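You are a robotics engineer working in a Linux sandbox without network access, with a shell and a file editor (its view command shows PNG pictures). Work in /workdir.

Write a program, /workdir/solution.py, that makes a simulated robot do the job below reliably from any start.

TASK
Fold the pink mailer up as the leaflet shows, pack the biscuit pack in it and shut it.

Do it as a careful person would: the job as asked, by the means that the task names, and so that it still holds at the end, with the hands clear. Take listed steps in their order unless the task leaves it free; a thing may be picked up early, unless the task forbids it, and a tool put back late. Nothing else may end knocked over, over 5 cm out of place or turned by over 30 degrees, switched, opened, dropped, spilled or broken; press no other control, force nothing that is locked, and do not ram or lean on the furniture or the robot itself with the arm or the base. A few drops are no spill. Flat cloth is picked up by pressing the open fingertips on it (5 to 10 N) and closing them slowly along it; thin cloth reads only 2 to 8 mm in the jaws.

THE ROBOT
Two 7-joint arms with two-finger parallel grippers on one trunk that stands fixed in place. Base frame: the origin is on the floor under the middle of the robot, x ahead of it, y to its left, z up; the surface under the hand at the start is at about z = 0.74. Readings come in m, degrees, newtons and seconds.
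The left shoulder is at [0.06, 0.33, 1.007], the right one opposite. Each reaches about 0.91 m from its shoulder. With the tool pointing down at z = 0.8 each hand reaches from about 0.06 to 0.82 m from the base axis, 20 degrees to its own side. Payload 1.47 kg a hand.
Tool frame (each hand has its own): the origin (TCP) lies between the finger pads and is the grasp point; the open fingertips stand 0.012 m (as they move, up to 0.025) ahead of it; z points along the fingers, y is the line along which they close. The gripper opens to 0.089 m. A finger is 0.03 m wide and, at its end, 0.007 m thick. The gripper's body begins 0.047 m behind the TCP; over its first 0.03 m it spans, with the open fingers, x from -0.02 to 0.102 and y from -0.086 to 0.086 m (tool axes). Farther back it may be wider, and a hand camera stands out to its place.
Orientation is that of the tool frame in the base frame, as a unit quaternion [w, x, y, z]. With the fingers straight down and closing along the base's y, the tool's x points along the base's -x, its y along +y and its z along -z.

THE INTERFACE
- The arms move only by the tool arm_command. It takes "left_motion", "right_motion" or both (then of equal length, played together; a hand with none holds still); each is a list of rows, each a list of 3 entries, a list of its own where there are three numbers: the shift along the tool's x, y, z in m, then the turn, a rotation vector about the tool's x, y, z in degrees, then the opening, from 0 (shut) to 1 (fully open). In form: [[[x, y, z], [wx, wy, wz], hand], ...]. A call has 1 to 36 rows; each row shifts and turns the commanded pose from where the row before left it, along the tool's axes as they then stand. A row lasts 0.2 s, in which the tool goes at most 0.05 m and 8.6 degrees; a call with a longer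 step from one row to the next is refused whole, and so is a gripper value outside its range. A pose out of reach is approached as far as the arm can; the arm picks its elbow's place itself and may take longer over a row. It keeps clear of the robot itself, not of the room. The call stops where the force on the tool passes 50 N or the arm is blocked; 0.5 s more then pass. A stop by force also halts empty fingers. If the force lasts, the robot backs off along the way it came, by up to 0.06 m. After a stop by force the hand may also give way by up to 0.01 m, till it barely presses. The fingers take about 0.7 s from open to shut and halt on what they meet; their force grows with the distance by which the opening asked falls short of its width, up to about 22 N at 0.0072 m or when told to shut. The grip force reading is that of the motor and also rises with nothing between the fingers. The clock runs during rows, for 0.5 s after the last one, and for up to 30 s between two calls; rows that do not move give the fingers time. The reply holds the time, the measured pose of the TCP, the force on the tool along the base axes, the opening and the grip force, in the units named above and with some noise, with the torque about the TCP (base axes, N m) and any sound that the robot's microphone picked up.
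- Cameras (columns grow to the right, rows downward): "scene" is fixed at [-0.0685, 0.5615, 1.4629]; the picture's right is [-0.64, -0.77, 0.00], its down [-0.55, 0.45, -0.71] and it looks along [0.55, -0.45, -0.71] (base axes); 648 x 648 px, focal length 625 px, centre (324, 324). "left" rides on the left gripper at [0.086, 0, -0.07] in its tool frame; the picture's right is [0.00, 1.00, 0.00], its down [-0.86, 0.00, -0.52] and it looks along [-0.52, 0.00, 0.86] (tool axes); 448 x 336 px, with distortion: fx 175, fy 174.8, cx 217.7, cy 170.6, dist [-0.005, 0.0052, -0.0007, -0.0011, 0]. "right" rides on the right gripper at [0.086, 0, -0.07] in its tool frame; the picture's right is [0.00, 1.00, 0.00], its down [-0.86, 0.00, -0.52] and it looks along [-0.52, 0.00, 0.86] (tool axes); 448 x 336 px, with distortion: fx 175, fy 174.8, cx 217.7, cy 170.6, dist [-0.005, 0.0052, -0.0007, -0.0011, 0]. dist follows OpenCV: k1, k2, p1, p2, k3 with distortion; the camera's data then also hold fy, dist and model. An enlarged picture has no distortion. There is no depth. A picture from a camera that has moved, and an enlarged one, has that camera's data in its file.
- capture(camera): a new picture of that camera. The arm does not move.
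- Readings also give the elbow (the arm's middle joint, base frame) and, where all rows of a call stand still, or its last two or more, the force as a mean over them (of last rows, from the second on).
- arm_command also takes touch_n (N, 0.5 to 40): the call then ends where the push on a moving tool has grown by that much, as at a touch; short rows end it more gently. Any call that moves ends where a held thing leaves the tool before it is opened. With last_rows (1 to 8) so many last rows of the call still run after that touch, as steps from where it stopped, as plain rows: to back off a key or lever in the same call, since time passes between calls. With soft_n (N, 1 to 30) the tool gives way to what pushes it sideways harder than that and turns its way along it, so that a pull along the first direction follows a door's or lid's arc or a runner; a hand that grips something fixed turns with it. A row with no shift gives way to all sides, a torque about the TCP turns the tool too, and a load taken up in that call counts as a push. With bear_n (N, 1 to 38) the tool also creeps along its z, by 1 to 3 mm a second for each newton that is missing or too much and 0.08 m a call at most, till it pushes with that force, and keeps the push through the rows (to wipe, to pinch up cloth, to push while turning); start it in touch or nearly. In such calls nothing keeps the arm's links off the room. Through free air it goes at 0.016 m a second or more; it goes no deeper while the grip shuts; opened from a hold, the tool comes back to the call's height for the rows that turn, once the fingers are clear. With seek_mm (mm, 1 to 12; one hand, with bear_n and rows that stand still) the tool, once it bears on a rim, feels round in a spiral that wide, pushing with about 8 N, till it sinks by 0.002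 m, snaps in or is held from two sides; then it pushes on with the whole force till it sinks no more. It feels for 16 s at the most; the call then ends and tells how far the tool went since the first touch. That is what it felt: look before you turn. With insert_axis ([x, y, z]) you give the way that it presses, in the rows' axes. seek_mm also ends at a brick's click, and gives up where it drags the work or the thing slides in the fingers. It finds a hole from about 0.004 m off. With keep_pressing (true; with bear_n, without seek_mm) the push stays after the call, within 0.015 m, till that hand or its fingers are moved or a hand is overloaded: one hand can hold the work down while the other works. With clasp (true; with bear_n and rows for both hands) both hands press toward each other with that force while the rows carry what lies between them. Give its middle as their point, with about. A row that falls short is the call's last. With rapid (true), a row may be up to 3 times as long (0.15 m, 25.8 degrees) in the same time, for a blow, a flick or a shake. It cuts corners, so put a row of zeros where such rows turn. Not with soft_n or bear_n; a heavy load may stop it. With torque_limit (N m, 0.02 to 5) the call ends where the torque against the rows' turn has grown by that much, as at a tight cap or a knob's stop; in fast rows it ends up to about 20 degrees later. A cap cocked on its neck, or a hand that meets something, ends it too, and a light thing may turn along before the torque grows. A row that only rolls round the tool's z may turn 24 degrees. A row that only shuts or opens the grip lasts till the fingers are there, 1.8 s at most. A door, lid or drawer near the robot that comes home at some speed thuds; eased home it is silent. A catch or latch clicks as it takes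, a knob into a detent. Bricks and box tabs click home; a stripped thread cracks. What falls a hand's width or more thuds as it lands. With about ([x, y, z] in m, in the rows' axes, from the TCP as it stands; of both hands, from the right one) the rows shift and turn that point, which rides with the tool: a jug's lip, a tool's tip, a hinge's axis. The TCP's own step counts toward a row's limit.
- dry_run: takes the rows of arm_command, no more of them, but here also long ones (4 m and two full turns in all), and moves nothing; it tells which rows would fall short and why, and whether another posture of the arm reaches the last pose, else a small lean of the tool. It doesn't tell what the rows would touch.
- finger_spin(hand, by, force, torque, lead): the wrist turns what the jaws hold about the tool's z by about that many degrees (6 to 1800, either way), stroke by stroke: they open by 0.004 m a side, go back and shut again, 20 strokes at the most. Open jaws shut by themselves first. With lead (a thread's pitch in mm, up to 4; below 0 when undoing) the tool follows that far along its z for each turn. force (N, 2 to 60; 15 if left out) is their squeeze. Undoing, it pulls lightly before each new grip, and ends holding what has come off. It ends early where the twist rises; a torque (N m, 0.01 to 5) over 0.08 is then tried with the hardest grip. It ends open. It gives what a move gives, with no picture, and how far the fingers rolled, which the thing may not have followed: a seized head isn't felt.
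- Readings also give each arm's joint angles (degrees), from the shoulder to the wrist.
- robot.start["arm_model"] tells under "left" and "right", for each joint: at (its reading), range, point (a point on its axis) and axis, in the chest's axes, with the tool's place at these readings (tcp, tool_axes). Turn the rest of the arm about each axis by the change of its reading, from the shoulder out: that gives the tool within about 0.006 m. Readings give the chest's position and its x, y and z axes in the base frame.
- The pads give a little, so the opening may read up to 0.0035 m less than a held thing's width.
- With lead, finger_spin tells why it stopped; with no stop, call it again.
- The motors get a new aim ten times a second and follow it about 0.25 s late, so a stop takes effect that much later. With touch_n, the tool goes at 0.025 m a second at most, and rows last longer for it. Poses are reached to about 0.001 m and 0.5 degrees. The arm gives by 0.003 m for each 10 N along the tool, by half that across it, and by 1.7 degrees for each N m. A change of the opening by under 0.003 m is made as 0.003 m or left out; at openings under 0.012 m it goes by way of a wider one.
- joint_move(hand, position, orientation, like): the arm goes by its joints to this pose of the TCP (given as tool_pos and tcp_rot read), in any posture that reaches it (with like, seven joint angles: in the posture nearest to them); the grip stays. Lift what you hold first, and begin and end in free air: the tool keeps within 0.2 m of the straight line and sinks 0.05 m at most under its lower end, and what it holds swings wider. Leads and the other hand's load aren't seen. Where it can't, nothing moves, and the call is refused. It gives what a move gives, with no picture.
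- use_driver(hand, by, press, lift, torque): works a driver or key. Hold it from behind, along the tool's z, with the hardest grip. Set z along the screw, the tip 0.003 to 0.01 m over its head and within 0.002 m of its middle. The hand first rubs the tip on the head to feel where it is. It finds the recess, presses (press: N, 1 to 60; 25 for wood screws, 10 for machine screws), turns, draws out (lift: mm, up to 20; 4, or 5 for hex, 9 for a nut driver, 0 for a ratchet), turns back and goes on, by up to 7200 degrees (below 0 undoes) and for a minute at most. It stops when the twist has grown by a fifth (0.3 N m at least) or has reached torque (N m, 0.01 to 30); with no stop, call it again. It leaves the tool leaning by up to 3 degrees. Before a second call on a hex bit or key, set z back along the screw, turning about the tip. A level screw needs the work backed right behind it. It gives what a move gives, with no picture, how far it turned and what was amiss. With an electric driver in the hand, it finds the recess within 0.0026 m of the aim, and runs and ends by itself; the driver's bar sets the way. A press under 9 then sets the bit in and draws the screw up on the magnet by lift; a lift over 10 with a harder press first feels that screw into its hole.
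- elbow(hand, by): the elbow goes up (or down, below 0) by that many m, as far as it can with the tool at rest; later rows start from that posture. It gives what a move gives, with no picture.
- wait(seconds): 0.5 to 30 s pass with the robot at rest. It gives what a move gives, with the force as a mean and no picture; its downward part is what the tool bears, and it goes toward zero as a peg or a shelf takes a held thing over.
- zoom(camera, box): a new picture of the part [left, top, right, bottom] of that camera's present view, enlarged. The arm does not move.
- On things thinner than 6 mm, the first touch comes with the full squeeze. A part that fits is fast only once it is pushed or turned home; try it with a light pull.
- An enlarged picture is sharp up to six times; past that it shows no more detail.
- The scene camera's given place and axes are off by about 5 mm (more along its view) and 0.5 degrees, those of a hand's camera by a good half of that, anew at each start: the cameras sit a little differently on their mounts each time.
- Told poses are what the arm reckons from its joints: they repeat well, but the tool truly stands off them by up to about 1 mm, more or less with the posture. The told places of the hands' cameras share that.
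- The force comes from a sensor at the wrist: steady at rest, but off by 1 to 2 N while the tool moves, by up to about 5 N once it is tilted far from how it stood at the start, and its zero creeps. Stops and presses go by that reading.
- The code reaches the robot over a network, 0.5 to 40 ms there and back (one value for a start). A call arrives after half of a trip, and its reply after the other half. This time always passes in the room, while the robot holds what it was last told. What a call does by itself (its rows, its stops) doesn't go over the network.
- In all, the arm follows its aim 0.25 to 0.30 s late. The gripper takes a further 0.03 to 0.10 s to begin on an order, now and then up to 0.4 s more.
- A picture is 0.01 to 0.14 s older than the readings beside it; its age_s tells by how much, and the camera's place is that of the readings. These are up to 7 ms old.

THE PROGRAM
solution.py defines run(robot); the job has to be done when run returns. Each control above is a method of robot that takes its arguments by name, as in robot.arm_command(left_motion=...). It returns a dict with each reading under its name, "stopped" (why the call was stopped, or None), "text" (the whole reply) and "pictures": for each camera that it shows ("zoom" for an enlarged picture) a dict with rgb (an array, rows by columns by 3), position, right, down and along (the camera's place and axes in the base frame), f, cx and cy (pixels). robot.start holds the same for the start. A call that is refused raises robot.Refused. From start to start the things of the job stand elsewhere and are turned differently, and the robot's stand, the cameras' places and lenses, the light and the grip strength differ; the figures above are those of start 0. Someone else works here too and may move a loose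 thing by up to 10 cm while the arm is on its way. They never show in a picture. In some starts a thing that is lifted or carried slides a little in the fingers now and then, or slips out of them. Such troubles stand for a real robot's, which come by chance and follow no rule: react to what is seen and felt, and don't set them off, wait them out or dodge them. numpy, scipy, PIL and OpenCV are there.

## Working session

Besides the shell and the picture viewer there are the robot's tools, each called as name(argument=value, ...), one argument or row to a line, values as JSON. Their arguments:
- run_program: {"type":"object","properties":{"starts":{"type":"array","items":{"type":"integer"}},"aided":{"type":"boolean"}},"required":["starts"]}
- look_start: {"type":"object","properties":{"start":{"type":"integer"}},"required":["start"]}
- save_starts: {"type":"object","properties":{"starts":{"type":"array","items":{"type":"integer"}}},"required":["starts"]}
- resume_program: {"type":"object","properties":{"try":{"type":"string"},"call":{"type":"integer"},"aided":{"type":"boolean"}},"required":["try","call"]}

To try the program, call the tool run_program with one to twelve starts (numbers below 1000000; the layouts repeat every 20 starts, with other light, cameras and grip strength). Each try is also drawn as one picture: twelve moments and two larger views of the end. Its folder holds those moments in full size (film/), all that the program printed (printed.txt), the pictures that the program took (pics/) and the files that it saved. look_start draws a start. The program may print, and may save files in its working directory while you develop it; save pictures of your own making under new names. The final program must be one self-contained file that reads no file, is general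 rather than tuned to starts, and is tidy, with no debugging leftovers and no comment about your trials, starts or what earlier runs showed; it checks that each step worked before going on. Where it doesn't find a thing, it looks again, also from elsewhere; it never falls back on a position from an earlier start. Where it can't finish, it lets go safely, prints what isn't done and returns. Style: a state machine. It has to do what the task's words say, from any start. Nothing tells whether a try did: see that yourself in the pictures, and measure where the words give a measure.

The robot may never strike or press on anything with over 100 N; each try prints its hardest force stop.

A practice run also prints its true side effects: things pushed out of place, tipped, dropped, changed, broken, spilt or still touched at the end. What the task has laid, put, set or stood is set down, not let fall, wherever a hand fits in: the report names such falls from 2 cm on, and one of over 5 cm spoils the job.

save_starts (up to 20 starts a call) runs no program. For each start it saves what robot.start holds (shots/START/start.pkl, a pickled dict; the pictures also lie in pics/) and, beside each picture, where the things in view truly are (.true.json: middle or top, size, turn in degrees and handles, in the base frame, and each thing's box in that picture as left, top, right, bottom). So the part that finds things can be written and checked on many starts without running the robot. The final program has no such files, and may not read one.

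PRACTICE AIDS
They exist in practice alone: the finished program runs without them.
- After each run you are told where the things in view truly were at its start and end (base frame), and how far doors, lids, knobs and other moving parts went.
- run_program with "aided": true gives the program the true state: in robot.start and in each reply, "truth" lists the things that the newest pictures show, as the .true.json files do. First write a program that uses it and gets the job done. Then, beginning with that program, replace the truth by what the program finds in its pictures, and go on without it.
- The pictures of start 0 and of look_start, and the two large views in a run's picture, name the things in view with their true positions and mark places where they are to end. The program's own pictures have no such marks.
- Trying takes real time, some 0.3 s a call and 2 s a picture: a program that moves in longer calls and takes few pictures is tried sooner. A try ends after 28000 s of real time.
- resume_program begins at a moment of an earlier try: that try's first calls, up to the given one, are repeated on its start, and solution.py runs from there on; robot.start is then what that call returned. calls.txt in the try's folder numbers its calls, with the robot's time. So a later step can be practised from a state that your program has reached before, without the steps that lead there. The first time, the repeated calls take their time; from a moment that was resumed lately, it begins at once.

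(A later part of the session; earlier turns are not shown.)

```bash
cd /workdir && sed -n 350,690p src/p4.py
```

```text
            self.lift_edge('back', 7 + min(3, self.tries[('crease_back',)]), 1.6, 54, 60)
        self.press_down('left', 16, -56, m.aim(-35, 40, 55), 28)
        return ('crease_front',) if self.inspect_front()['back'] >= 13 else ('crease_back',)

    def crease_front(self):
        """Lift the front wall far enough for a finger to get under it."""
        m = self.mailer
        if m.angles['front'] < 11:
            self.press_down('left', 16, -56, m.aim(-35, 40, 55), 28)
            self.lift_edge('front', 12 + min(3, self.tries[('crease_front',)]), 4.7, 45, 30)
        self.press_down('left', 20, 64, m.aim(-25, 38, 65), 28)
        return ('fold_front',) if self.inspect_front()['front'] >= 11 else ('crease_front',)

    def fold_front(self):
        """Fold the front wall well past upright and keep it there, so that it springs back to upright."""
        m, arms = self.mailer, self.arms
        self.press_down('left', 20, 64, m.aim(-25, 38, 65), 28)
        self.go('right', self.over_edge())
        axes = m.aim(90, 5, 180)

        def at(angle):
            point, normal = folded('front', (-105.2 + 13 * (angle >= 85), GRIP, 0), {'front': angle})
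            point = point - 13 * Z * (angle < 85) - 4 * GIVE * normal
            return m.tip(np.maximum(point, [-np.inf, -np.inf, 2]), axes, 0.5, 180)

        arms.move('right', *(m.tip((-115, GRIP, height), axes, 0.5, 180) for height in (60, 3)))
        arms.move('right', *map(at, (15, 22, 30, 40, 50, 60, 75, 90, 105, 120, 135, 145, 155)), STILL, speed=60)
        arms.wait(8)
        arms.move('right', *map(at, (140, 120, 100, 80, 60)), speed=60)
        arms.move('right', m.tip((-80, GRIP, 90), axes, 0.5, 180), m.tip((-100, GRIP, 150), axes, 0.5, 180))
        m.angles.update({'front': 86, 'left front ear': -10, 'right front ear': -10})
        return ('fold_back',) if self.look(SIDE, 'front', 'back')['front'] > 78 else ('fold_front',)

    def fold_back(self):
        """Get under the raised lid end, push it over and fold the back wall well past upright."""
        m, arms, v = self.mailer, self.arms, -35
        self.press_down('right', -8, -124, m.aim(90, 45, -90), 28)
        self.let_go('left')

        def under_edge(angle, depth, lean):
            edge, _ = folded('back', (253, v, 0), {'back': angle})
            c, s = cos_sin(lean)
            return m.tip(edge + 13.5 * np.array([c, 0, -s]) - depth * np.array([s, 0, c]), m.aim(90, lean, 0))

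        def on_face(angle, radius, lean):
            return m.touch('back', 52.5 + radius, v, m.aim(90, lean, 0), {'back': angle})

        start, beside = under_edge(12, 28, 8), m.tip((150, 190, 200), m.aim(90, 10, 90))
        behind = start.point + 8 * m.axes[:, 0]
        if m.angles['back'] < 28:
            arms.move('left', m.tip((40, 80, 150), m.aim(90, 15, 0)))
        else:
            arms.swing('left', beside)
            arms.move('left', m.tip((240, 150, 170), start.axes))
        arms.move('left', start._replace(point=behind + 140 * Z), Step(behind), start)
        arms.move('left', *(under_edge(*row) for row in (
            (22, 26, 10), (32, 24, 14), (42, 21, 18), (52, 18, 20), (62, 15, 20))), *(on_face(*row) for row in (
                (72, 186, 22), (84, 184, 30), (96, 175, 38), (106, 130, 40), (114, 80, 40), (122, 42, 38),
                (134, 42, 32))), speed=120)
        arms.move('left', on_face(146, 42, 30), on_face(154, 42, 30), on_face(162, 42, 30), STILL, speed=30)
        arms.wait(8)
        arms.move('left', *(on_face(angle, 42, lean) for angle, lean in (
            (145, 30), (130, 34), (115, 38), (100, 42), (85, 45))), m.tip((110, v, 50), m.aim(90, 45, 0)), speed=60)
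        arms.move('left', m.tip((150, v, 90), m.aim(90, 25, 0)), beside)
        arms.swing('left', m.tip((30, 190, 215), m.aim(130)))
        m.angles.update({'back': 86, 'left back ear': -15, 'right back ear': -15})
        return ('carry',) if self.look(['left'], 'front', 'back', 'lid')['back'] > 78 else ('fold_back',)

    def carry(self):
        """Slide the mailer by its front wall to where both hands reach all round it."""
        m, arms = self.mailer, self.arms
        self.park('left')
        self.hold_front('right')
        x, y, heading = WORK_PLACE
        m.put(max(x, m.origin[0] - 10), y, heading)
        arms.move('right', m.tip((-52.5, -72, 20), m.aim(90, 8, -90)), STILL, speed=100, spin=15)
        self.holding['right'] = 'front wall', self.way_out('right', 0.45)
        m.angles['front'] = 90
        self.inspect('left', 'back', 'lid')
        arrived = np.hypot(m.origin[1] - y, 3 * (m.heading - heading)) < 20
        if not arrived:
            self.let_go('right')
        return ('fold_ear', 'left', 'back') if arrived else ('carry',)

    def fold_ear(self, hand, wall):
        """Sweep an ear nearly flat against its wall, from where it springs back to square."""
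        m, arms, s = self.mailer, self.arms, SIDE[hand]
        self.hold_front(OTHER[hand])
        ear = f'{hand} {wall} ear'
        self.inspect(hand, wall, 'lid', ear)
        if wall == 'back':
            axes, u, top = m.aim(180, 48, 112 * s), 66.5, 167
        else:
            axes, u, top = m.aim(180, 30 * (s > 0), 90 * s), -65.5, 163

        def at(angle):
            return m.touch(ear, u, s * (126 + 0.16 * max(0, 30 - angle)), axes, {**m.angles, ear: angle})

        start = at(-28)
        aside = start.point + m.axes @ [0, 25 * s * (wall == 'back'), 40]
        arms.swing(hand, start._replace(point=aside + m.axes @ [10, 45 * s, 150]), start)
        arms.move(hand, Step(aside), start)
        arms.move(hand, *map(at, (0, 25, 50, 75, 100, 120, 140, top)), STILL, speed=80)
        arms.wait(3 * self.tries['fold_ear', hand, wall])
        arms.move(hand, *map(at, (140, 110, 80, 60)), Step(at(60).point + m.axes @ [0, 40 * s, 70]), speed=100)
        m.angles[ear] = 92
        if not self.inspect(hand, wall, 'lid', ear)[ear] > 84:
            return 'fold_ear', hand, wall
        if wall == 'back':
            return 'fold_ear', hand, 'front'
        return ('fold_ear', 'right', 'back') if hand == 'left' else ('square_back',)

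    def square_back(self):
        """Bring the back wall upright, so that its ears lie low enough for the sides to roll over them."""
        m, arms = self.mailer, self.arms
        self.hold_front('left')
        if not self.inspect('right', 'back', 'lid')['back'] > 85:
            axes = m.aim(180)
            arms.move('right', *(m.tip(point, axes) for point in ((40, -130, 235), (140, -55, 235), (140, -55, 172))))
            arms.move('right', m.tip((56 - 6 * self.tries[('square_back',)], -55, 172), axes), STILL,
                      m.tip((100, -55, 172), axes), speed=80)
            arms.move('right', m.tip((100, -55, 235), axes), self.lookout('right'))
            if not self.look(['right'], 'back', 'lid')['back'] > 82:
                return ('square_back',)
        return 'raise_side', 'right'

    def hold_for_side(self, hand):
        if hand == 'right':
            self.hold_front('left')
        else:
            self.pinch('right', 'right wall', (-27, -89.8, 24), (180,), 0.4, 9.5)
            self.clear_away('left')

    def side_stands(self, hand):
        return self.inspect(hand, *side_angles(hand, 0, 0, 0))[f'{hand} outer'] > 35

    def raise_side(self, hand):
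        """Take a side up by its edge with the outer finger's pad; it curls as it rises."""
        m, arms, s, holder = self.mailer, self.arms, SIDE[hand], OTHER[hand]
        self.hold_for_side(hand)
        arms.clicks = 0
        if self.side_stands(hand):
            return 'roll_side', hand
        axes, held = m.aim(180, 7, 90 * s), arms.goal[holder]

        def at_edge(depth, height=1.5, rows=1):
            return m.tip((-27, s * (205.8 - depth), height), axes, 1, 90 * s, rows=rows)

        def at(outer, top, inner, below, opening):
            over = outer + top + inner > 83
            point, _ = folded(f'{hand} inner', (-27, s * (205.8 - below * over), 0), side_angles(hand, outer, top, inner))
            return m.tip(point - Z * below * (not over) - s * depth * Y, axes, opening, 90 * s)

        arms.move(hand, at_edge(-12, 80))
        arms.move_both({hand: [at_edge(-8), STILL], holder: [Step(held.point + 7 * Z)]})
        zero = arms.force(hand)
        for depth in np.arange(-1, 8, 1.5):
            arms.move(hand, at_edge(depth, rows=2), STILL)
            felt = s * (arms.force(hand) - zero) @ m.axes[:, 1]
            if felt > 1.5:
                break
        depth += 0.55 * (4 - felt)
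        path = [at(*row) for row in (
            (1, 3, 3, 4, 1), (3, 7, 7, 4, 1), (6, 12, 11, 4, 1), (12, 17, 14, 4, 1), (20, 21, 14, 5, 1),
            (30, 23, 14, 7, 0.8), (40, 24, 14, 10, 0.6), (52, 25, 14, 13, 0.4), (65, 26, 14, 14, 0.3),
            (78, 30, 14, 13, 0.25), (91, 38, 14, 12, 0.2), (91, 48, 14, 10, 0.17))]
        arms.move_both({hand: [at_edge(depth), path[0]._replace(rows=3), STILL], holder: [held._replace(rows=4)]})
        arms.move(hand, *path[1:], STILL, speed=60)
        arms.move(hand, *path[10:6:-1], m.tip((-27, 175 * s, 85), axes, 0.3, 90 * s),
                  m.tip((-27, 175 * s, 125), axes, 0.3, 90 * s), speed=100)
        m.angles.update(side_angles(hand, 48, 22, 4))
        return 'roll_side' if self.side_stands(hand) else 'raise_side', hand

    def roll_side(self, hand):
        """Roll a side over the ears till both of its tabs have clicked into their slots."""
        m, arms = self.mailer, self.arms
        self.hold_for_side(hand)
        if arms.clicks < 2:
            self.roll_and_press(hand)
        if arms.clicks < 2:
            return 'roll_side' if self.side_stands(hand) else 'raise_side', hand
        m.angles.update(side_angles(hand, 90, 82, 98), back=89)
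        self.loose -= {*side_angles(hand, 0, 0, 0), f'{hand} front ear', f'{hand} back ear'}
        if not self.inspect(hand, 'lid', f'{hand} outer')[f'{hand} outer'] > 84:
            return 'raise_side', hand
        return ('raise_side', 'left') if hand == 'right' else ('fold_wing', 'left')

    def roll_and_press(self, hand):
        """Roll a side in with the inner finger, then pinch it and push its tabs home."""
        m, arms, s = self.mailer, self.arms, SIDE[hand]
        axes = m.aim(180)

        def at(outer, top, inner, radius):
            point, normal = folded(f'{hand} inner', (-27, s * (153.1 + radius), 0), side_angles(hand, outer, top, inner))
            level = s * normal[1]
            point = point + normal * (max(3.25 * abs(level), 10.25 * level - 12 * normal[2]) - 1.5)
            gap = 62 if top + inner <= 95 else max(0, 91.45 - s * point[1])
            return m.tip(point, axes, gap / SPAN, -90 * s, 3.25)

        def on_wall(height, opening=0, rows=4):
            return m.tip((-27, 89.8 * s, height), axes, opening, rows=rows)

        arms.move(hand, *(m.tip((-27, 178 * s, height), axes, 0.7, -90 * s, 3.25) for height in (150, 68)))
        arms.move(hand, *(at(*row) for row in (
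            (62, 28, 5, 24), (78, 30, 5, 24), (92, 35, 10, 26), (92, 55, 15, 30), (92, 75, 15, 35), (92, 90, 15, 39),
            (91, 90, 35, 41), (91, 90, 50, 42))), speed=60)
        arms.move(hand, *(at(*row)._replace(rows=3) for row in ((91, 90, 62, 42), (91, 90, 72, 38), (91, 90, 81, 35))),
                  STILL, on_wall(24), STILL, speed=60)
        for _ in range(3):
            if arms.width(hand) > 10.5:
                arms.move(hand, Step(opening=0.22, rows=3), on_wall(15, 0.22, 2), on_wall(15), on_wall(21), STILL)
        arms.move(hand, arms.shifted(hand, -2 * Z - 10 * arms.give(hand), rows=3), STILL,
                  Step(opening=0.3, rows=5), on_wall(75, 0.3), m.tip((0, 90 * s, 75), axes, rows=3))
        arms.move(hand, m.tip((0, 90 * s, 59), axes), STILL, speed=60)
        for _ in range(4):
            clicked = arms.clicks >= 2
            arms.move(hand, arms.shifted(hand, -5 * arms.give(hand), rows=2), STILL)
            if clicked:
                break
        arms.move(hand, m.tip((0, 90 * s, 75), axes), m.tip((-10, 130 * s, 150), axes))

    def fold_wing(self, hand):
        """Sweep a wing round with the front finger and squeeze it to the lid, which the rear finger backs."""
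        m, arms, s = self.mailer, self.arms, SIDE[hand]
        self.hold_for_side(hand)
        wing = f'{hand} wing'
        self.inspect(hand, 'lid', wing)
        axes = m.aim(-90 * s, 60, 90 * s)

        def at(angle, lid):
            point, normal = folded(wing, (153.6, 116 * s, 0), {'back': 90, 'lid': lid, wing: angle})
            point = point - 15 * m.axes.T @ axes[:, 0] + 3.25 * abs(normal[0]) * normal
            return m.tip(point, axes, (60 if angle < 100 else 51.25 - point[0]) / SPAN, 180, 3.25)

        path = [at(*row) for row in ((-12, 0), (15, 8), (35, 9), (55, 7), (75, 3), (95, 0), (115, 0), (132, 0),
                                     (148, 0), (165, 0))]
        arms.swing(hand, path[0]._replace(point=path[0].point + m.axes @ [-20, 75 * s, 100]))
        arms.move(hand, Step(path[0].point + m.axes @ [4, 15 * s, 45]), path[0])
        arms.move(hand, *path[1:], STILL, speed=60)
        arms.wait(4 * self.tries['fold_wing', hand])
        arms.move(hand, *path[8:3:-1], Step(path[4].point + m.axes @ [0, 50 * s, 30]), speed=80)
        arms.move(hand, Step(path[4].point + m.axes @ [-20, 80 * s, 70], opening=0))
        m.angles[wing] = 93
        if not self.inspect(hand, 'lid', wing)[wing] > 89:
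            return 'fold_wing', hand
        return ('fold_wing', 'right') if hand == 'left' else ('fold_tuck',)

    def fold_tuck(self):
        """Pinch the tuck flap and crease it, laying the lid back so that the pack can go in."""
        m, arms = self.mailer, self.arms
        self.hold_front('left')
        self.inspect('right', 'lid', 'tuck')

        def at(lid, tuck, opening=0, radius=18):
            point, _ = folded('tuck', (207.2 + radius, -25, CARD / 2), {'back': 90, 'lid': lid, 'tuck': tuck})
            return m.tip(point, m.axes @ turn(-Y, lid + tuck) @ tool_axes(90, 15, -90), opening)

        lid, tuck = m.angles['lid'], m.angles['tuck']
        arms.move('right', at(lid, tuck, 0.4, 85), at(lid, tuck, 0.4), at(lid, tuck)._replace(rows=4))
        arms.move('right', *(at(min(lid, back), max(tuck, bent)) for back, bent in (
            (-15, 18), (-30, 40), (-42, 62), (-50, 82), (-54, 100))), STILL, speed=60)
        arms.wait(3)
        arms.move('right', at(-40, 78), at(-24, 55), at(-24, 55, 0.4)._replace(rows=3), at(-24, 55, 0.4, 85), speed=80)
        m.angles.update(lid=-24, tuck=55)
        angles = self.inspect('right', 'lid', 'tuck')
        return ('pack',) if angles['lid'] < -13 and angles['tuck'] > 22 else ('fold_tuck',)

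    def pack(self):
        """Bring the pack into the box, and see that it lies flat and clear of the flaps' way."""
        m, arms = self.mailer, self.arms
        self.let_go('left')
        arms.swing('left', m.tip((-10, 270, 220), m.aim(150)))
        pack = self.find_pack()
        if not self.lies_right(pack):
            self.place_pack(self.pick_pack(pack))
        self.inspect('right', 'lid', 'tuck')
        pack = self.eyes.find_pack('right', TABLE + CARD, m.origin)
        return ('shut',) if pack and self.lies_right(pack) else ('pack',)

    def shut(self):
        """Turn the lid down with the rear finger while the front one steers the tuck flap into the box."""
        m, arms = self.mailer, self.arms
        self.inspect_from_both_sides('lid', 'tuck')
        start = m.angles['lid'], m.angles['tuck']

        def at(lid, tuck, press=1.0):
            point, normal = folded('tuck', (207.2 + 28, 0, 0), {'back': 90, 'lid': lid, 'tuck': tuck})
            lean = np.clip((lid - 10) / 3, -10, 12)
            gap = 29 / cos_sin(lid - lean)[0] - 2
            behind = 6.5 * np.clip((100 - lid - tuck) / 20, 0, 1)
            point = point - press * (4 * GIVE * normal + np.clip((lid - 35) / 5, 0, 6) * Z)
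            return m.tip(point, m.aim(90, lean, 180), gap / SPAN, 180, behind)

        def on_lid(lid, radius, lean):
            point, _ = folded('lid', (105.6 + radius, 0, 0), {'back': 90, 'lid': lid})
            return m.tip(point - 4 * Z, m.aim(90, lean, 180), 0.8, 0, rows=3)

        rows = [np.maximum(start, row) for row in ((-18, 64), (-8, 72), (5, 80), (20, 89), (30, 96), (40, 102),
                                                   (50, 109), (58, 114), (65, 115), (70, 111))]
        touch = at(*start, -0.5)
        arms.swing('left', touch._replace(point=touch.point + m.axes @ [0, 60, 70]))
        arms.move('left', Step(touch.point + m.axes @ [8, 0, 30]), touch)
        arms.move('left', *(at(*row, 0.6) for row in rows if row[0] <= 20), STILL, speed=50)
        stop = m.touch('back', 82.5, 0, m.aim(0, 35, -30), {'back': 90})
        away = Step(stop.point + m.axes @ [40, -20, 30]), Step(stop.point + m.axes @ [60, -100, 50])
        arms.move('right', arms.shifted('right', m.axes @ [0, -90, 0]))
        arms.swing('right', stop._replace(point=stop.point + m.axes @ [60, -200, 130]), stop)
        arms.move('right', *away[::-1], Step(stop.point + m.axes @ [15, 0, 0]))
        arms.move('right', Step(stop.point - 3 * m.axes[:, 0]), speed=50)
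        arms.move('left', *(at(*row) for row in rows if row[0] > 20), STILL,
                  on_lid(73, 48, 8), on_lid(82, 52, 5), on_lid(93, 54, 5), STILL, speed=50)
        arms.move('right', *away)
        arms.move('left', arms.shifted('left', 60 * Z), self.lookout('left'))
        return self.after_shutting()

    def press_lid(self):
        """Press home a lid whose flap is already in the box."""
        m, arms = self.mailer, self.arms
        axes = m.aim(160)
        arms.move('left', m.tip((-20, 0, 215), axes), m.tip((-20, 0, 110), axes))
        arms.move('left', m.tip((-20, 0, 52), axes), STILL, speed=50)
        arms.wait(5)
        arms.move('left', m.tip((-20, 0, 110), axes), self.lookout('left'))
        return self.after_shutting()

    def after_shutting(self):
        """Only a lid whose flap sticks in the box stays down; any other springs half open."""
        m = self.mailer
        self.arms.wait(2)
        m.angles.update(lid=90, tuck=90)
        if self.inspect_from_both_sides('lid', 'tuck')['lid'] > 88:
            return None
        return ('press_lid',) if m.angles['lid'] > 66 else ('shut',)


def run(robot):
    Job(robot).run()
```

```bash
cd /workdir && cat src/p2.py
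```

```text
# ---------------------------------------------------------------- pictures

def rim_points(panel, outline, sense=1):
    """Points every 6 mm along an outline, with the directions that lead away from the pink."""
    corners = np.array(outline, np.float32)
    sense *= np.sign(cv2.contourArea(corners, True))
    for start, line in zip(corners, np.roll(corners, -1, 0) - corners):
        length = np.linalg.norm(line)
        count = round(length / 6)
        for part in range(count):
            yield (NAMES.index(panel), *(start + line * (part + 0.5) / count), 0,
                   sense * line[1] / length, -sense * line[0] / length, 0)


def chart_blank():
    """Which panel each spot of the flat blank belongs to, in half millimetres."""
    chart = np.full((760, 860), -1, np.int8)
    for index, outline in [*enumerate(panel.outline for panel in PANELS.values()), *((-1, slot) for slot in SLOTS)]:
        cv2.fillPoly(chart, [np.round((np.array(outline)[:, ::-1] + [215, 120]) * 2).astype(int)], index)
    return chart


def panel_at(u, v):
    return CHART[np.clip(2 * u + 240.5, 0, 759).astype(int), np.clip(2 * v + 430.5, 0, 859).astype(int)]


CHART = chart_blank()
CARD_RIMS = [*(row for name, panel in PANELS.items() for row in rim_points(name, panel.outline)),
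             *(row for slot in SLOTS for row in rim_points('base', slot, -1))]
PRINT_RIMS = [row for radius, sense in ((25.9, -1), (11.9, 1)) for row in rim_points(
    'lid', [(156.6, 46.3) + radius * bearing(a)[:2] for a in np.linspace(0, 360, round(radius), False)], sense)]
RIM_PANEL, RIM, RIM_OUTWARD = np.split(np.array(CARD_RIMS + PRINT_RIMS), [1, 4], 1)
RIM_PANEL = RIM_PANEL.ravel().astype(int)
RIM_PRINTED = np.arange(len(RIM)) >= len(CARD_RIMS)
RIM_CUT = panel_at(*(RIM + RIM_OUTWARD).T[:2]) < 0
Edges = namedtuple('Edges', 'index flat pixels outward length depth')


class Picture:
    """An undistorted picture, its camera, and the edges in it at which pink ends."""

    def __init__(self, camera, data):
        self.camera, self.rgb = camera, data['rgb'].astype(np.float32)
        self.place = np.array(data['position']) * 1000
        self.axes = np.transpose([data['right'], data['down'], data['along']])
        self.f, self.centre = data['f'], np.array([data['cx'], data['cy']]) - 0.5
        self.size = np.array(self.rgb.shape[1::-1])
        pink = cv2.GaussianBlur(self.rgb @ np.float32([0.5, -1, 0.5]), (0, 0), 1)
        light = cv2.GaussianBlur(self.rgb.mean(2), (0, 0), 4) + 25
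        self.pink = pink / light
        self.fall = -np.dstack(np.gradient(pink)[::-1]) / light[..., None]
        colour = cv2.GaussianBlur(self.rgb[..., 0] - self.rgb[..., 1:].min(2), (0, 0), 2) / light
        self.coloured = np.clip((colour - 0.12) / 0.12, 0.2, 1)
        if camera in SIDE:
            own_hand = np.arange(self.size[1]) > self.centre[1] + 0.72 * self.f
            self.coloured[own_hand] = 0
        self.maps = {}

    def pose(self, seat):
        """The camera's true place and axes, given its seat: a shift and a turn off the told ones."""
        return self.place + self.axes @ seat[:3], self.axes @ turn(seat[3:], 1)

    def project(self, seen):
        return seen[..., :2] / np.maximum(seen[..., 2:], 1) * self.f + self.centre

    def rays(self, pixels):
        return np.c_[(pixels - self.centre) / self.f, np.ones(len(pixels))]

    def in_the_open(self, pixels):
        """Near 1 on card or wood, low where the black and white robot may be in the way."""
        return self.coloured[tuple(np.clip(pixels + 0.5, 0, self.size - 1).astype(int).T[::-1])]

    def match(self, pixels, outward, slack):
        """How clearly pink ends within slack pixels of these places, in about these directions."""
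        if slack not in self.maps:
            fall = -np.dstack(np.gradient(np.clip(self.pink, 0.03, 0.19))[::-1])
            steep = np.linalg.norm(fall, axis=2)
            clear = np.clip((steep - 0.008) / 0.014, 0, 1)
            disc = cv2.getStructuringElement(cv2.MORPH_ELLIPSE, (2 * slack + 1,) * 2)
            self.maps[slack] = np.pad([
                cv2.dilate(cv2.blur(clear * (fall @ np.float32(cos_sin(15 * k)) > 0.95 * steep), (3, 3)), disc)
                for k in range(24)], ((0, 0), (1, 1), (1, 1)))
        x, y = np.moveaxis(np.clip(pixels + 1.5, 0, self.size + 1).astype(int), -1, 0)
        way = np.round(np.arctan2(outward[..., 1], outward[..., 0]) * 12 / np.pi).astype(int) % 24
        return self.maps[slack][way, y, x]

    def nearest_edge(self, pixels, outward, slack):
        """How far along these directions pink really ends, and how clearly it does."""
        steps = np.arange(-slack - 1, slack + 1.1, 0.5)
        spots = (pixels[:, None] + steps[:, None] * outward[:, None]).astype(np.float32)
        fall = cv2.remap(self.fall, spots, None, cv2.INTER_LINEAR)
        along = (fall * outward[:, None]).sum(2)
        left, middle, right = along[:, :-2], along[:, 1:-1], along[:, 2:]
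        peak = (middle >= left) & (middle > right) & (middle > 0.85 * np.linalg.norm(fall, axis=2)[:, 1:-1])
        clear = np.clip((middle - 0.01) / 0.015, 0, 1) * peak
        best = np.arange(len(pixels)), np.argmax(clear * np.exp(-(steps[1:-1] / slack) ** 2), 1)
        finer = 0.25 * (left - right)[best] / np.minimum((left + right - 2 * middle)[best], -1e-9)
        return steps[1:-1][best[1]] + np.clip(finer, -0.25, 0.25), clear[best]


# ---------------------------------------------------------------- fitting the mailer to pictures

SWEEPS = {'front': (-4, 125, 3), 'back': (-3, 120, 1.5), 'lid': (-50, 97, 1.5), 'tuck': (-12, 125, 3),
          'ear': (-36, 130, 4), 'wing': (-16, 130, 4), 'outer': (-2, 97, 2), 'top': (0, 100, 3), 'inner': (0, 110, 4)}


def branch(crease):
    """The panels that move with a crease."""
    return [crease] + [name for child in CREASES if PANELS[child].parent == crease for name in branch(child)]


def leeway(place, creases, seat):
    """How far the mailer's place, its creases and the cameras' seats may stray in a fit."""
    return {'x': place, 'y': place, 'heading': place / 3, 'rock': 0.2,
            **{crease: 8 if crease in creases else 1 for crease in CREASES},
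            **{(camera, k): seat if k < 3 else seat / 8 for camera in CAMERAS for k in range(6)}}


class Fit:
    """The mailer's place and crease angles, and the cameras' seats, that explain some pictures.

    A half folded blank can also rock on its back crease, so that it lies on its lid end.
    """

    def __init__(self, pictures, mailer, seats):
        self.pictures = pictures
        self.state = dict(x=mailer.origin[0], y=mailer.origin[1], heading=mailer.heading, rock=0, **mailer.angles)
        self.state.update({(camera, k): seats[camera][k] for camera in CAMERAS for k in range(6)})

    @staticmethod
    def seat(state, camera):
        return np.array([state[camera, k] for k in range(6)])

    def frames(self, state):
        """Per picture, the rotations and shifts that take the flat panels into the camera's frame."""
        bends, shifts = map(np.array, zip(*fold(state).values()))
        rock, level = turn(Y, state['rock']), turn(Z, state['heading'])
        origin = [state['x'], state['y'], TABLE] + level @ (52.5 * (X - rock[:, 0]))
        frames = []
        for picture in self.pictures:
            place, axes = picture.pose(self.seat(state, picture.camera))
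            whole = axes.T @ level @ rock
            frames.append((whole @ bends, shifts @ whole.T + (origin - place) @ axes))
        return frames

    @staticmethod
    def seen(frame, index, flat):
        axes, shifts = frame
        return np.einsum('nij,nj->ni', axes[RIM_PANEL[index]], flat) + shifts[RIM_PANEL[index]]

    def edges(self, picture, frame, margin=3):
        """The rim points in sight at which pink should end: at the room, a cut edge or the print."""
        axes, shifts = frame
        eye = -np.einsum('pji,pj->pi', axes, shifts) - CARD / 2 * Z
        facing = np.sign(eye[RIM_PANEL, 2])[:, None] * Z
        index, flat = np.arange(len(RIM)), RIM + CARD / 2 * (Z + facing)
        seen = self.seen(frame, index, flat)
        pixels = picture.project(seen)
        keep = ((seen[:, 2] > 50) & np.all((pixels > margin) & (pixels < picture.size - 1 - margin), 1)
                & ~(RIM_PRINTED & (facing[:, 2] > 0)))
        index, flat, pixels, depth, facing = index[keep], flat[keep], pixels[keep], seen[keep, 2], facing[keep]
        along, out, through = (picture.project(self.seen(frame, index, flat + way)) - pixels for way in (
            np.cross(Z, RIM_OUTWARD[index]), RIM_OUTWARD[index], -CARD * facing))
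        length = 6 * np.linalg.norm(along, axis=1)
        outward = along[:, ::-1] * [6, -6] / (length[:, None] + 1e-9)
        outward *= np.sign((outward * out).sum(1))[:, None]
        cut = RIM_CUT[index] & ((through * outward).sum(1) > 1.8)
        near = Edges(index, flat, pixels, outward, np.minimum(length, 9), depth)
        far = near._replace(flat=flat - CARD * facing, pixels=pixels + through, outward=-outward)
        edges = Edges(*(np.r_[a, b[cut]] for a, b in zip(near, far)))

        def first_hit(pixels):
            rays = picture.rays(pixels) @ axes
            reach, panels = -eye[:, 2:] / (rays[..., 2] + 1e-12), np.arange(len(PANELS))[:, None]
            hit = panel_at(eye[:, :1] + reach * rays[..., 0], eye[:, 1:2] + reach * rays[..., 1]) == panels
            return np.where(hit & (reach > 0) & (RIM_PANEL[edges.index] != panels), reach, np.inf).min(0)

        inside, outside = first_hit(edges.pixels - 2 * edges.outward), first_hit(edges.pixels + 2 * edges.outward)
        count = len(index)
        keep = (np.minimum(inside, outside) > edges.depth - 1) & np.r_[
            cut | RIM_PRINTED[index] | np.isinf(outside[:count]), np.isfinite(inside[count:])]
        edges = Edges(*(part[keep] for part in edges))
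        crowd = np.maximum(0, 1 - cdist(edges.pixels, edges.pixels) / 9) * (edges.outward @ edges.outward.T > 0.8)
        return edges._replace(length=edges.length / np.maximum(1, crowd @ edges.length / 9))

    def score(self, state):
        """The length of rim that the pictures confirm, less some for rim that they refute."""
        total = 0
        for picture, frame in zip(self.pictures, self.frames(state)):
            edges = self.edges(picture, frame)
            match = picture.match(edges.pixels, edges.outward, 2)
            total += edges.length @ (match - np.maximum(0, 0.6 - match) * picture.in_the_open(edges.pixels))
        return total

    def choose(self, changes):
        """Take on the best of some changes to the state, if any is for the better."""
        self.state = max(({**self.state, **change} for change in [{}, *changes]), key=self.score)

    def slide(self, reach, swing, step, slack):
        """Shift and turn the whole mailer to where most of its rims meet edges."""
        s = self.state
        grid = np.arange(-reach, reach + 1, step)
        shifts = np.array([(s['x'] + x, s['y'] + y, 0) for x in grid for y in grid])
        twists = np.linspace(-swing, swing, 2 * round(2.5 * swing / step) + 1)
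        scores = np.zeros((len(twists), len(shifts)))
        for picture, frame in zip(self.pictures, self.frames(s)):
            edges = self.edges(picture, frame, -2 * reach)
            place, axes = picture.pose(self.seat(s, picture.camera))
            points = self.seen(frame, edges.index, edges.flat) @ axes.T + place - [s['x'], s['y'], 0]
            beyond = edges.outward @ axes[:, :2].T
            for row, twist in zip(scores, twists):
                pixels = picture.project((shifts - place)[:, None] @ axes + points @ turn(Z, twist).T @ axes)
                row += picture.match(pixels, beyond @ turn(Z, twist).T @ axes, slack) @ edges.length
        n, k = np.unravel_index(scores.argmax(), scores.shape)
        self.state = {**s, 'x': shifts[k, 0], 'y': shifts[k, 1], 'heading': s['heading'] + twists[n]}

    def sweep(self, creases, seat):
        """Try each crease through its whole range, beginning from the expected and from other shapes."""
        start, results = self.state, []
        chained = [c for c in creases if PANELS[c].parent in creases or len(set(branch(c)) & set(creases)) > 1]
        for guess in [{}] + [dict.fromkeys(chained, angle) for angle in (0, 45) if chained]:
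            self.state = {**start, **guess}
            for _ in range(2):
                for crease in sorted(creases, key=CREASES.index):
                    angles = np.arange(*SWEEPS[crease.split()[-1]])
                    self.choose({crease: angle} for angle in angles)
                    if crease == 'back':
                        self.choose({'back': a, 'rock': rock} for a in angles[(angles > 0) & (angles < 40)]
                                    for rock in (0, a))
                self.refine(leeway(4, creases, seat), (4, 3, 2))
            results.append(self.state)
        self.state = max(results, key=lambda state: self.score(state) + 15 * (state is results[0]))

    def refine(self, spread, slacks=(5, 3, 2, 2)):
        """Draw the rims onto the nearest edges; spread tells how far each unknown may plausibly stray."""
        names, sigma = list(spread), np.array(list(spread.values()))
        start = np.array([self.state[name] for name in names])
        change = np.zeros(len(names))

        def state_at(change):
            return {**self.state, **dict(zip(names, start + sigma * change))}

        for slack in slacks:
            frames = self.frames(state_at(change))
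            found = [self.edges(*pair) for pair in zip(self.pictures, frames)]
            found = [(n, edges) for n, edges in enumerate(found) if len(edges.index)]
            if not found:
                return

            def offsets(frames):
                return np.concatenate([((self.pictures[n].project(self.seen(frames[n], e.index, e.flat)) - e.pixels)
                                        * e.outward).sum(1) for n, e in found])

            slopes = np.transpose([offsets(self.frames(state_at(change + 1e-3 * unit))) * 1e3
                                   for unit in np.eye(len(names))])
            gaps, clear = np.hstack([self.pictures[n].nearest_edge(e.pixels, e.outward, slack) for n, e in found])
            noise = np.concatenate([np.hypot(0.6, 0.5 * self.pictures[n].f / e.depth) for n, e in found])
            trust = clear * np.concatenate([e.length for _, e in found]) / 24 / noise ** 2
            step = np.zeros(len(names))
            for _ in range(5):
                weights = trust / (1 + ((gaps - slopes @ step) / (0.4 * slack * noise)) ** 2)
                step = np.linalg.solve(slopes.T * weights @ slopes + np.eye(len(names)),
                                       slopes.T @ (weights * gaps) - change)
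            change += step
        self.state = state_at(change)

    def evidence(self):
        """Per picture and panel, the length of rim that is confirmed and the length that is refuted."""
        lengths = np.zeros((2, len(self.pictures), len(PANELS)))
        for n, (picture, frame) in enumerate(zip(self.pictures, self.frames(self.state))):
            edges = self.edges(picture, frame)
            if len(edges.index):
                gaps, clear = picture.nearest_edge(edges.pixels, edges.outward, 2)
                found = (abs(gaps) < np.hypot(1, picture.f / edges.depth)) & (clear > 0.3)
                for row, share in zip(lengths, (found, ~found * picture.in_the_open(edges.pixels))):
                    np.add.at(row[n], RIM_PANEL[edges.index], edges.length * share)
        return lengths

    def holds(self):
        confirmed, refuted = self.evidence().sum((1, 2))
        return confirmed > 300 + 1.6 * refuted

    def confirmed(self, creases):
        """The angles of these creases; not a number for one whose panels are not seen to be there."""
        lengths, angles = self.evidence().sum(1), {}
        for crease in creases:
            confirmed, refuted = lengths[:, [NAMES.index(name) for name in branch(crease)]].sum(1)
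            angles[crease] = self.state[crease] if confirmed > 15 + 0.7 * refuted else np.nan
        return angles

    def tell(self, mailer):
        mailer.put(self.state['x'], self.state['y'], self.state['heading'])
        mailer.angles.update({crease: self.state[crease] for crease in CREASES})


# ---------------------------------------------------------------- the pack

def draw_pack():
    """Points on the pack and their pinkness: a pink, a brown and a green ring, and a green label."""
    along, across = (grid.ravel() for grid in np.mgrid[-60:61:3, -21:22:3])
    ring = [np.hypot(along - middle, across) for middle in (-39, 0, 39)]
    label = (along > 8) & (along < 31)
    pink = np.select([label, *((radius > 5) & (radius < 17) for radius in ring)], [-1.1, 1, 0.2, -0.9])
    return np.c_[along, across, np.where(label, 21, 13)], pink


PACK_POINTS, PACK_PATTERN = draw_pack()
Pack = namedtuple('Pack', 'centre along likeness')


def pack_likeness(pink):
    """Correlation of sampled pinkness with the pack's, over its whole length and over each end."""
    total = 0
    for part in (abs(PACK_POINTS[:, 0]) < 65, PACK_POINTS[:, 0] < 0, PACK_POINTS[:, 0] >= 0):
        pattern = PACK_PATTERN[part] - PACK_PATTERN[part].mean()
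        total += pink[:, part] @ pattern / part.sum() / pattern.std() / np.hypot(pink[:, part].std(1), 0.02)
    return total / 3


def match_pack(picture, seat, floor):
    """The best match for the pack, lying level on a height, round the green patches of a picture."""
    place, axes = picture.pose(seat)
    _, _, stats, middles = cv2.connectedComponentsWithStats((picture.pink < -0.13).astype(np.uint8))
    best = Pack(None, None, 0)

    def match(centre, reach, step, bearings):
        grid = np.arange(-reach, reach + 0.1, step)
        found = []
        for along in bearings:
            centres = centre(along) + np.array([(x, y, 0) for x in grid for y in grid])
            pixels = picture.project((centres[:, None] + PACK_POINTS @ turn(Z, along).T - place) @ axes)
            pink = np.clip(cv2.remap(picture.pink, pixels.astype(np.float32), None, cv2.INTER_LINEAR), -0.3, 0.3)
            likeness = pack_likeness(pink)
            found.append(Pack(centres[likeness.argmax()], along, likeness.max()))
        return max(found, key=lambda pack: pack.likeness)

    for patch in 1 + np.argsort(-stats[1:, cv2.CC_STAT_AREA])[:4]:
        ray = axes @ picture.rays(middles[patch][None])[0]
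        green = place + ray * (floor + 17 - place[2]) / min(ray[2], -0.1) - 17 * Z
        rough = match(lambda along: green - 29 * bearing(along), 12, 4, range(0, 360, 10))
        fine = match(lambda along: rough.centre, 4, 1, rough.along + np.arange(-10, 11))
        best = max(best, fine, key=lambda pack: pack.likeness)
    return best


# ---------------------------------------------------------------- the eyes

class Eyes:
    """Takes pictures, and keeps the knowledge of the mailer and of the cameras' seats up to date."""

    def __init__(self, robot, arms):
        self.robot, self.arms = robot, arms
        self.seats = {camera: np.zeros(6) for camera in CAMERAS}
        self.lenses = {}
        for camera, data in robot.start['pictures'].items():
            place, axes = np.array(data['position']) * 1000, np.transpose([data['right'], data['down'], data['along']])
            if camera in SIDE:
                place, axes = (place - arms.point(camera)) @ arms.axes(camera), arms.axes(camera).T @ axes
            self.lenses[camera] = place, axes, data['f'], (data['cx'], data['cy']), data['rgb'].shape[1::-1]

    def view(self, camera, points=None):
        """An enlarged picture of the part of the view that holds these points, or of all of it."""
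        place, axes, f, centre, size = self.lenses[camera]
        box = whole = np.r_[0, 0, size]
        if points is not None:
            if camera in SIDE:
                points = (points - self.arms.point(camera)) @ self.arms.axes(camera)
            seen = (points - place) @ axes
            pixels = seen[:, :2] / np.maximum(seen[:, 2:], 1) * f + centre
            box = np.clip(np.r_[pixels.min(0) - 25, pixels.max(0) + 25], 0, [*size, *size])
        box = box if min(box[2:] - box[:2]) > 60 else whole
        return Picture(camera, self.robot.zoom(camera=camera, box=box.astype(int).tolist())['pictures']['zoom'])

    def search(self, mailer, creases):
        """Look for the mailer with all cameras, near its last place and then far round it."""
        pictures = [self.view(camera) for camera in CAMERAS]
        for reach in (24, 240):
            fit = Fit(pictures, mailer, self.seats)
            fit.slide(reach, 60, 12, 6)
            fit.refine(leeway(15, (), 1), (8, 6, 4))
            fit.sweep(creases, 3)
            if fit.holds():
                fit.tell(mailer)
                return True
        return False

    def calibrate(self, mailer, pictures):
        """Learn from pictures of the flat blank, taken from all round, how the cameras really sit."""
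        fit = Fit(pictures, mailer, dict.fromkeys(CAMERAS, np.zeros(6)))
        fit.refine({**leeway(10, (), 4), **dict.fromkeys(CREASES, 0.2)}, (8, 6, 4, 3, 2, 2))
        confirmed, refuted = fit.evidence().sum(2)
        if np.any((confirmed < 3 * refuted + 100) & [picture.camera in SIDE for picture in pictures]):
            raise Setback('the views of the blank do not agree')
        self.seats = {camera: fit.seat(fit.state, camera) for camera in CAMERAS}
        fit.tell(mailer)

    def measure(self, mailer, cameras, creases):
        """Find the mailer's exact place and the angles of some creases."""
        fit = Fit([self.view(camera, mailer.corners()) for camera in cameras], mailer, self.seats)
        fit.slide(12, 6, 3, 2)
        fit.refine(leeway(4, (), 0.4), (4, 3))
        fit.sweep(creases, 0.4)
        if not fit.holds():
            raise Setback('the mailer is not as it was expected')
        fit.tell(mailer)
        return fit.confirmed(creases)

    def find_pack(self, camera, floor=TABLE, near=None):
        """The pack as one camera sees it, or None."""
        around = None if near is None else near + 90 * np.array([X, -X, Y, -Y])
        pack = match_pack(self.view(camera, around), self.seats[camera], floor)
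        return pack if pack.likeness > 0.62 else None
```

```bash
cd /workdir && cat src/p1.py src/p2.py src/p3.py src/p4.py > solution.py && python -m py_compile solution.py && cp -r src src_058 && cat LL && ls runs | tail -5
```

```text
#!/bin/bash
# summary of the last run call
cd /workdir; n=${1:-$(ls runs | tail -1 | cut -d_ -f1)}
for d in runs/${n}_*; do echo "# $d"; python - $d <<'E'
import sys,re
seen=set(); prev=''
for l in open(sys.argv[1]+'/log.txt'):
    l=l.rstrip()
    if l.startswith('=='):
        k=l.split(' call')[0]
        if k in seen: print('REPEAT',l,'|',prev)
        seen.add(k)
    elif l.startswith(' look'): prev=l
    elif re.match(r'Setback|The |Not|end|Trace|\w+Error| ?STOP| ?BAD',l): print(l[:200])
E
done
053_start38
054_start38
055_start38
056_start38
057_start38
```

run_program(
  starts=[113,105],
)

```text
start 113: the program ran to its end; ended at 929 s after 338 calls; force stops 0; side effects: none; picture: runs/058_start113/film.png
truly, at the start (base frame, m): pink mailer middle [0.332, 0.212, 0.741], turned -93.0 degrees; biscuit pack middle [0.444, -0.201, 0.75], turned 76.0 degrees; pink mailer inside top [0.336, 0.211, 0.743], turned -93.0 degrees; pink mailer left outer wall middle [0.339, 0.331, 0.741], turned to -0.0 degrees (shut 90.0, open 0.0); pink mailer left back ear middle [0.416, 0.32, 0.741], turned to 0.0 degrees (shut 90.0, open 0.0); pink mailer left wall top middle [0.341, 0.361, 0.741], turned to 0.0 degrees (shut 90.0, open 0.0); pink mailer back wall middle [0.411, 0.207, 0.741], turned to -0.0 degrees (shut 90.0, open 0.0); pink mailer left inner wall middle [0.342, 0.39, 0.741], turned to 0.0 degrees (shut 90.0, open 0.0); pink mailer left front ear middle [0.261, 0.328, 0.741], turned to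 -0.0 degrees (shut 90.0, open 0.0); pink mailer left lid wing middle [0.495, 0.304, 0.741], turned to 0.0 degrees (shut 90.0, open 0.0); pink mailer front wall middle [0.254, 0.216, 0.741], turned to -0.0 degrees (shut 90.0, open 0.0); pink mailer right inner wall middle [0.322, 0.033, 0.741], turned to 0.0 degrees (shut 90.0, open 0.0); pink mailer right wall top middle [0.324, 0.062, 0.741], turned to 0.0 degrees (shut 90.0, open 0.0); pink mailer lid middle [0.489, 0.203, 0.741], turned to -0.0 degrees (shut 90.0, open 0.0); pink mailer right back ear middle [0.404, 0.095, 0.741], turned to 0.0 degrees (shut 90.0, open 0.0); pink mailer right outer wall middle [0.326, 0.092, 0.741], turned to -0.0 degrees (shut 90.0, open 0.0)
truly, at the end (base frame, m): pink mailer middle [0.394, 0.202, 0.741], turned -119.0 degrees; biscuit pack middle [0.391, 0.206, 0.753], turned 61.0 degrees; pink mailer inside top [0.398, 0.2, 0.743], turned -119.0 degrees; pink mailer left wall top middle [0.438, 0.281, 0.795], turned to 80.7 degrees (shut 90.0, open 0.0); pink mailer left front ear middle [0.411, 0.296, 0.767], turned to 89.4 degrees (shut 90.0, open 0.0); pink mailer left outer wall middle [0.439, 0.284, 0.768], turned to 89.5 degrees (shut 90.0, open 0.0); pink mailer left inner wall middle [0.436, 0.278, 0.77], turned to 98.4 degrees (shut 90.0, open 0.0); pink mailer left lid wing middle [0.434, 0.273, 0.773], turned to 93.0 degrees (shut 90.0, open 0.0); pink mailer left back ear middle [0.463, 0.267, 0.766], turned to 89.5 degrees (shut 90.0, open 0.0); pink mailer lid middle [0.395, 0.202, 0.792], turned to 91.2 degrees (shut 90.0, open 0.0); pink mailer front wall middle [0.348, 0.228, 0.768], turned to 89.1 degrees (shut 90.0, open 0.0); pink mailer tuck flap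 middle [0.351, 0.226, 0.767], turned to 88.3 degrees (shut 90.0, open 0.0); pink mailer right wall top middle [0.351, 0.123, 0.795], turned to 81.6 degrees (shut 90.0, open 0.0); pink mailer right back ear middle [0.376, 0.109, 0.766], turned to 89.5 degrees (shut 90.0, open 0.0); pink mailer right outer wall middle [0.349, 0.12, 0.768], turned to 89.5 degrees (shut 90.0, open 0.0); pink mailer back wall middle [0.44, 0.177, 0.768], turned to 91.4 degrees (shut 90.0, open 0.0)
truly, parts that move: pink mailer left outer wall turns from 90 (shut) to 0 (open) degrees: -0 at the start, -0 to 90.5 on the way, 89.5 at the end; pink mailer left back ear turns from 90 (shut) to 0 (open) degrees: 0 at the start, -41.8 to 162.3 on the way, 89.5 at the end; pink mailer left wall top turns from 90 (shut) to 0 (open) degrees: 0 at the start, 0 to 99.2 on the way, 80.7 at the end; pink mailer back wall turns from 90 (shut) to 0 (open) degrees: -0 at the start, -0 to 151.8 on the way, 91.4 at the end; pink mailer left inner wall turns from 90 (shut) to 0 (open) degrees: 0 at the start, 0 to 109.4 on the way, 98.4 at the end; pink mailer left front ear turns from 90 (shut) to 0 (open) degrees: -0 at the start, -22.8 to 160.4 on the way, 89.4 at the end; pink mailer left lid wing turns from 90 (shut) to 0 (open) degrees: 0 at the start, 0 to 161.6 on the way, 93 at the end; pink mailer front wall turns from 90 (shut) to 0 (open) degrees: -0 at the start, -0.1 to 144.4 on the way, 89.1 at the end
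Setback in "fold wing right": the mailer is not as it was expected
Setback in "fold wing right": the mailer is not in sight
Setback in "fold wing right": the mailer is not in sight
The mailer is folded, packed and shut.

start 105: the program ran to its end; ended at 578 s after 263 calls; force stops 0; side effects: none; picture: runs/058_start105/film.png
truly, at the start (base frame, m): pink mailer middle [0.34, 0.161, 0.741], turned -86.0 degrees; biscuit pack middle [0.497, -0.123, 0.75], turned 128.0 degrees; pink mailer inside top [0.344, 0.161, 0.743], turned -86.0 degrees; pink mailer left back ear middle [0.41, 0.278, 0.741], turned to 0.0 degrees (shut 90.0, open 0.0); pink mailer left lid wing middle [0.49, 0.272, 0.741], turned to 0.0 degrees (shut 90.0, open 0.0); pink mailer left outer wall middle [0.332, 0.281, 0.741], turned to -0.0 degrees (shut 90.0, open 0.0); pink mailer left wall top middle [0.33, 0.31, 0.741], turned to 0.0 degrees (shut 90.0, open 0.0); pink mailer left inner wall middle [0.328, 0.34, 0.741], turned to 0.0 degrees (shut 90.0, open 0.0); pink mailer back wall middle [0.419, 0.166, 0.741], turned to -0.0 degrees (shut 90.0, open 0.0); pink mailer lid middle [0.496, 0.171, 0.741], turned to -0.0 degrees (shut 90.0, open 0.0); pink mailer left front ear middle [0.255, 0.268, 0.741], turned to -0.0 degrees (shut 90.0, open 0.0); pink mailer tuck flap middle [0.569, 0.176, 0.741], turned to -0.0 degrees (shut 90.0, open 0.0); pink mailer right inner wall middle [0.351, -0.018, 0.741], turned to 0.0 degrees (shut 90.0, open 0.0); pink mailer front wall middle [0.261, 0.156, 0.741], turned to -0.0 degrees (shut 90.0, open 0.0); pink mailer right wall top middle [0.349, 0.011, 0.741], turned to 0.0 degrees (shut 90.0, open 0.0); pink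 mailer right back ear middle [0.424, 0.053, 0.741], turned to 0.0 degrees (shut 90.0, open 0.0)
truly, at the end (base frame, m): pink mailer middle [0.386, 0.208, 0.741], turned -117.0 degrees; biscuit pack middle [0.381, 0.213, 0.753], turned 63.0 degrees; pink mailer inside top [0.389, 0.206, 0.743], turned -117.0 degrees; pink mailer left wall top middle [0.426, 0.289, 0.795], turned to 80.8 degrees (shut 90.0, open 0.0); pink mailer left front ear middle [0.399, 0.302, 0.767], turned to 89.5 degrees (shut 90.0, open 0.0); pink mailer left outer wall middle [0.428, 0.292, 0.768], turned to 89.5 degrees (shut 90.0, open 0.0); pink mailer left inner wall middle [0.424, 0.285, 0.77], turned to 98.3 degrees (shut 90.0, open 0.0); pink mailer left lid wing middle [0.422, 0.28, 0.773], turned to 93.2 degrees (shut 90.0, open 0.0); pink mailer left back ear middle [0.452, 0.276, 0.766], turned to 89.5 degrees (shut 90.0, open 0.0); pink mailer lid middle [0.386, 0.208, 0.792], turned to 91.2 degrees (shut 90.0, open 0.0); pink mailer front wall middle [0.338, 0.232, 0.768], turned to 89.0 degrees (shut 90.0, open 0.0); pink mailer tuck flap middle [0.341, 0.23, 0.767], turned to 88.3 degrees (shut 90.0, open 0.0); pink mailer right wall top middle [0.345, 0.127, 0.795], turned to 80.9 degrees (shut 90.0, open 0.0); pink mailer right back ear middle [0.371, 0.114, 0.766], turned to 89.5 degrees (shut 90.0, open 0.0); pink mailer back wall middle [0.432, 0.185, 0.768], turned to 91.4 degrees (shut 90.0, open 0.0); pink mailer right outer wall middle [0.344, 0.124, 0.768], turned to 89.5 degrees (shut 90.0, open 0.0)
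truly, parts that move: pink mailer left back ear turns from 90 (shut) to 0 (open) degrees: 0 at the start, -38.7 to 161.7 on the way, 89.5 at the end; pink mailer left lid wing turns from 90 (shut) to 0 (open) degrees: 0 at the start, 0 to 160.7 on the way, 93.2 at the end; pink mailer left outer wall turns from 90 (shut) to 0 (open) degrees: -0 at the start, -0 to 90.5 on the way, 89.5 at the end; pink mailer left wall top turns from 90 (shut) to 0 (open) degrees: 0 at the start, 0 to 99.2 on the way, 80.8 at the end; pink mailer left inner wall turns from 90 (shut) to 0 (open) degrees: 0 at the start, 0 to 109.4 on the way, 98.3 at the end; pink mailer back wall turns from 90 (shut) to 0 (open) degrees: -0 at the start, -0 to 151 on the way, 91.4 at the end; pink mailer lid turns from 90 (shut) to 0 (open) degrees: -0 at the start, -47.9 to 91.2 on the way, 91.2 at the end; pink mailer left front ear turns from 90 (shut) to 0 (open) degrees: -0 at the start, -26.2 to 161.2 on the way, 89.5 at the end
The mailer is folded, packed and shut.
```

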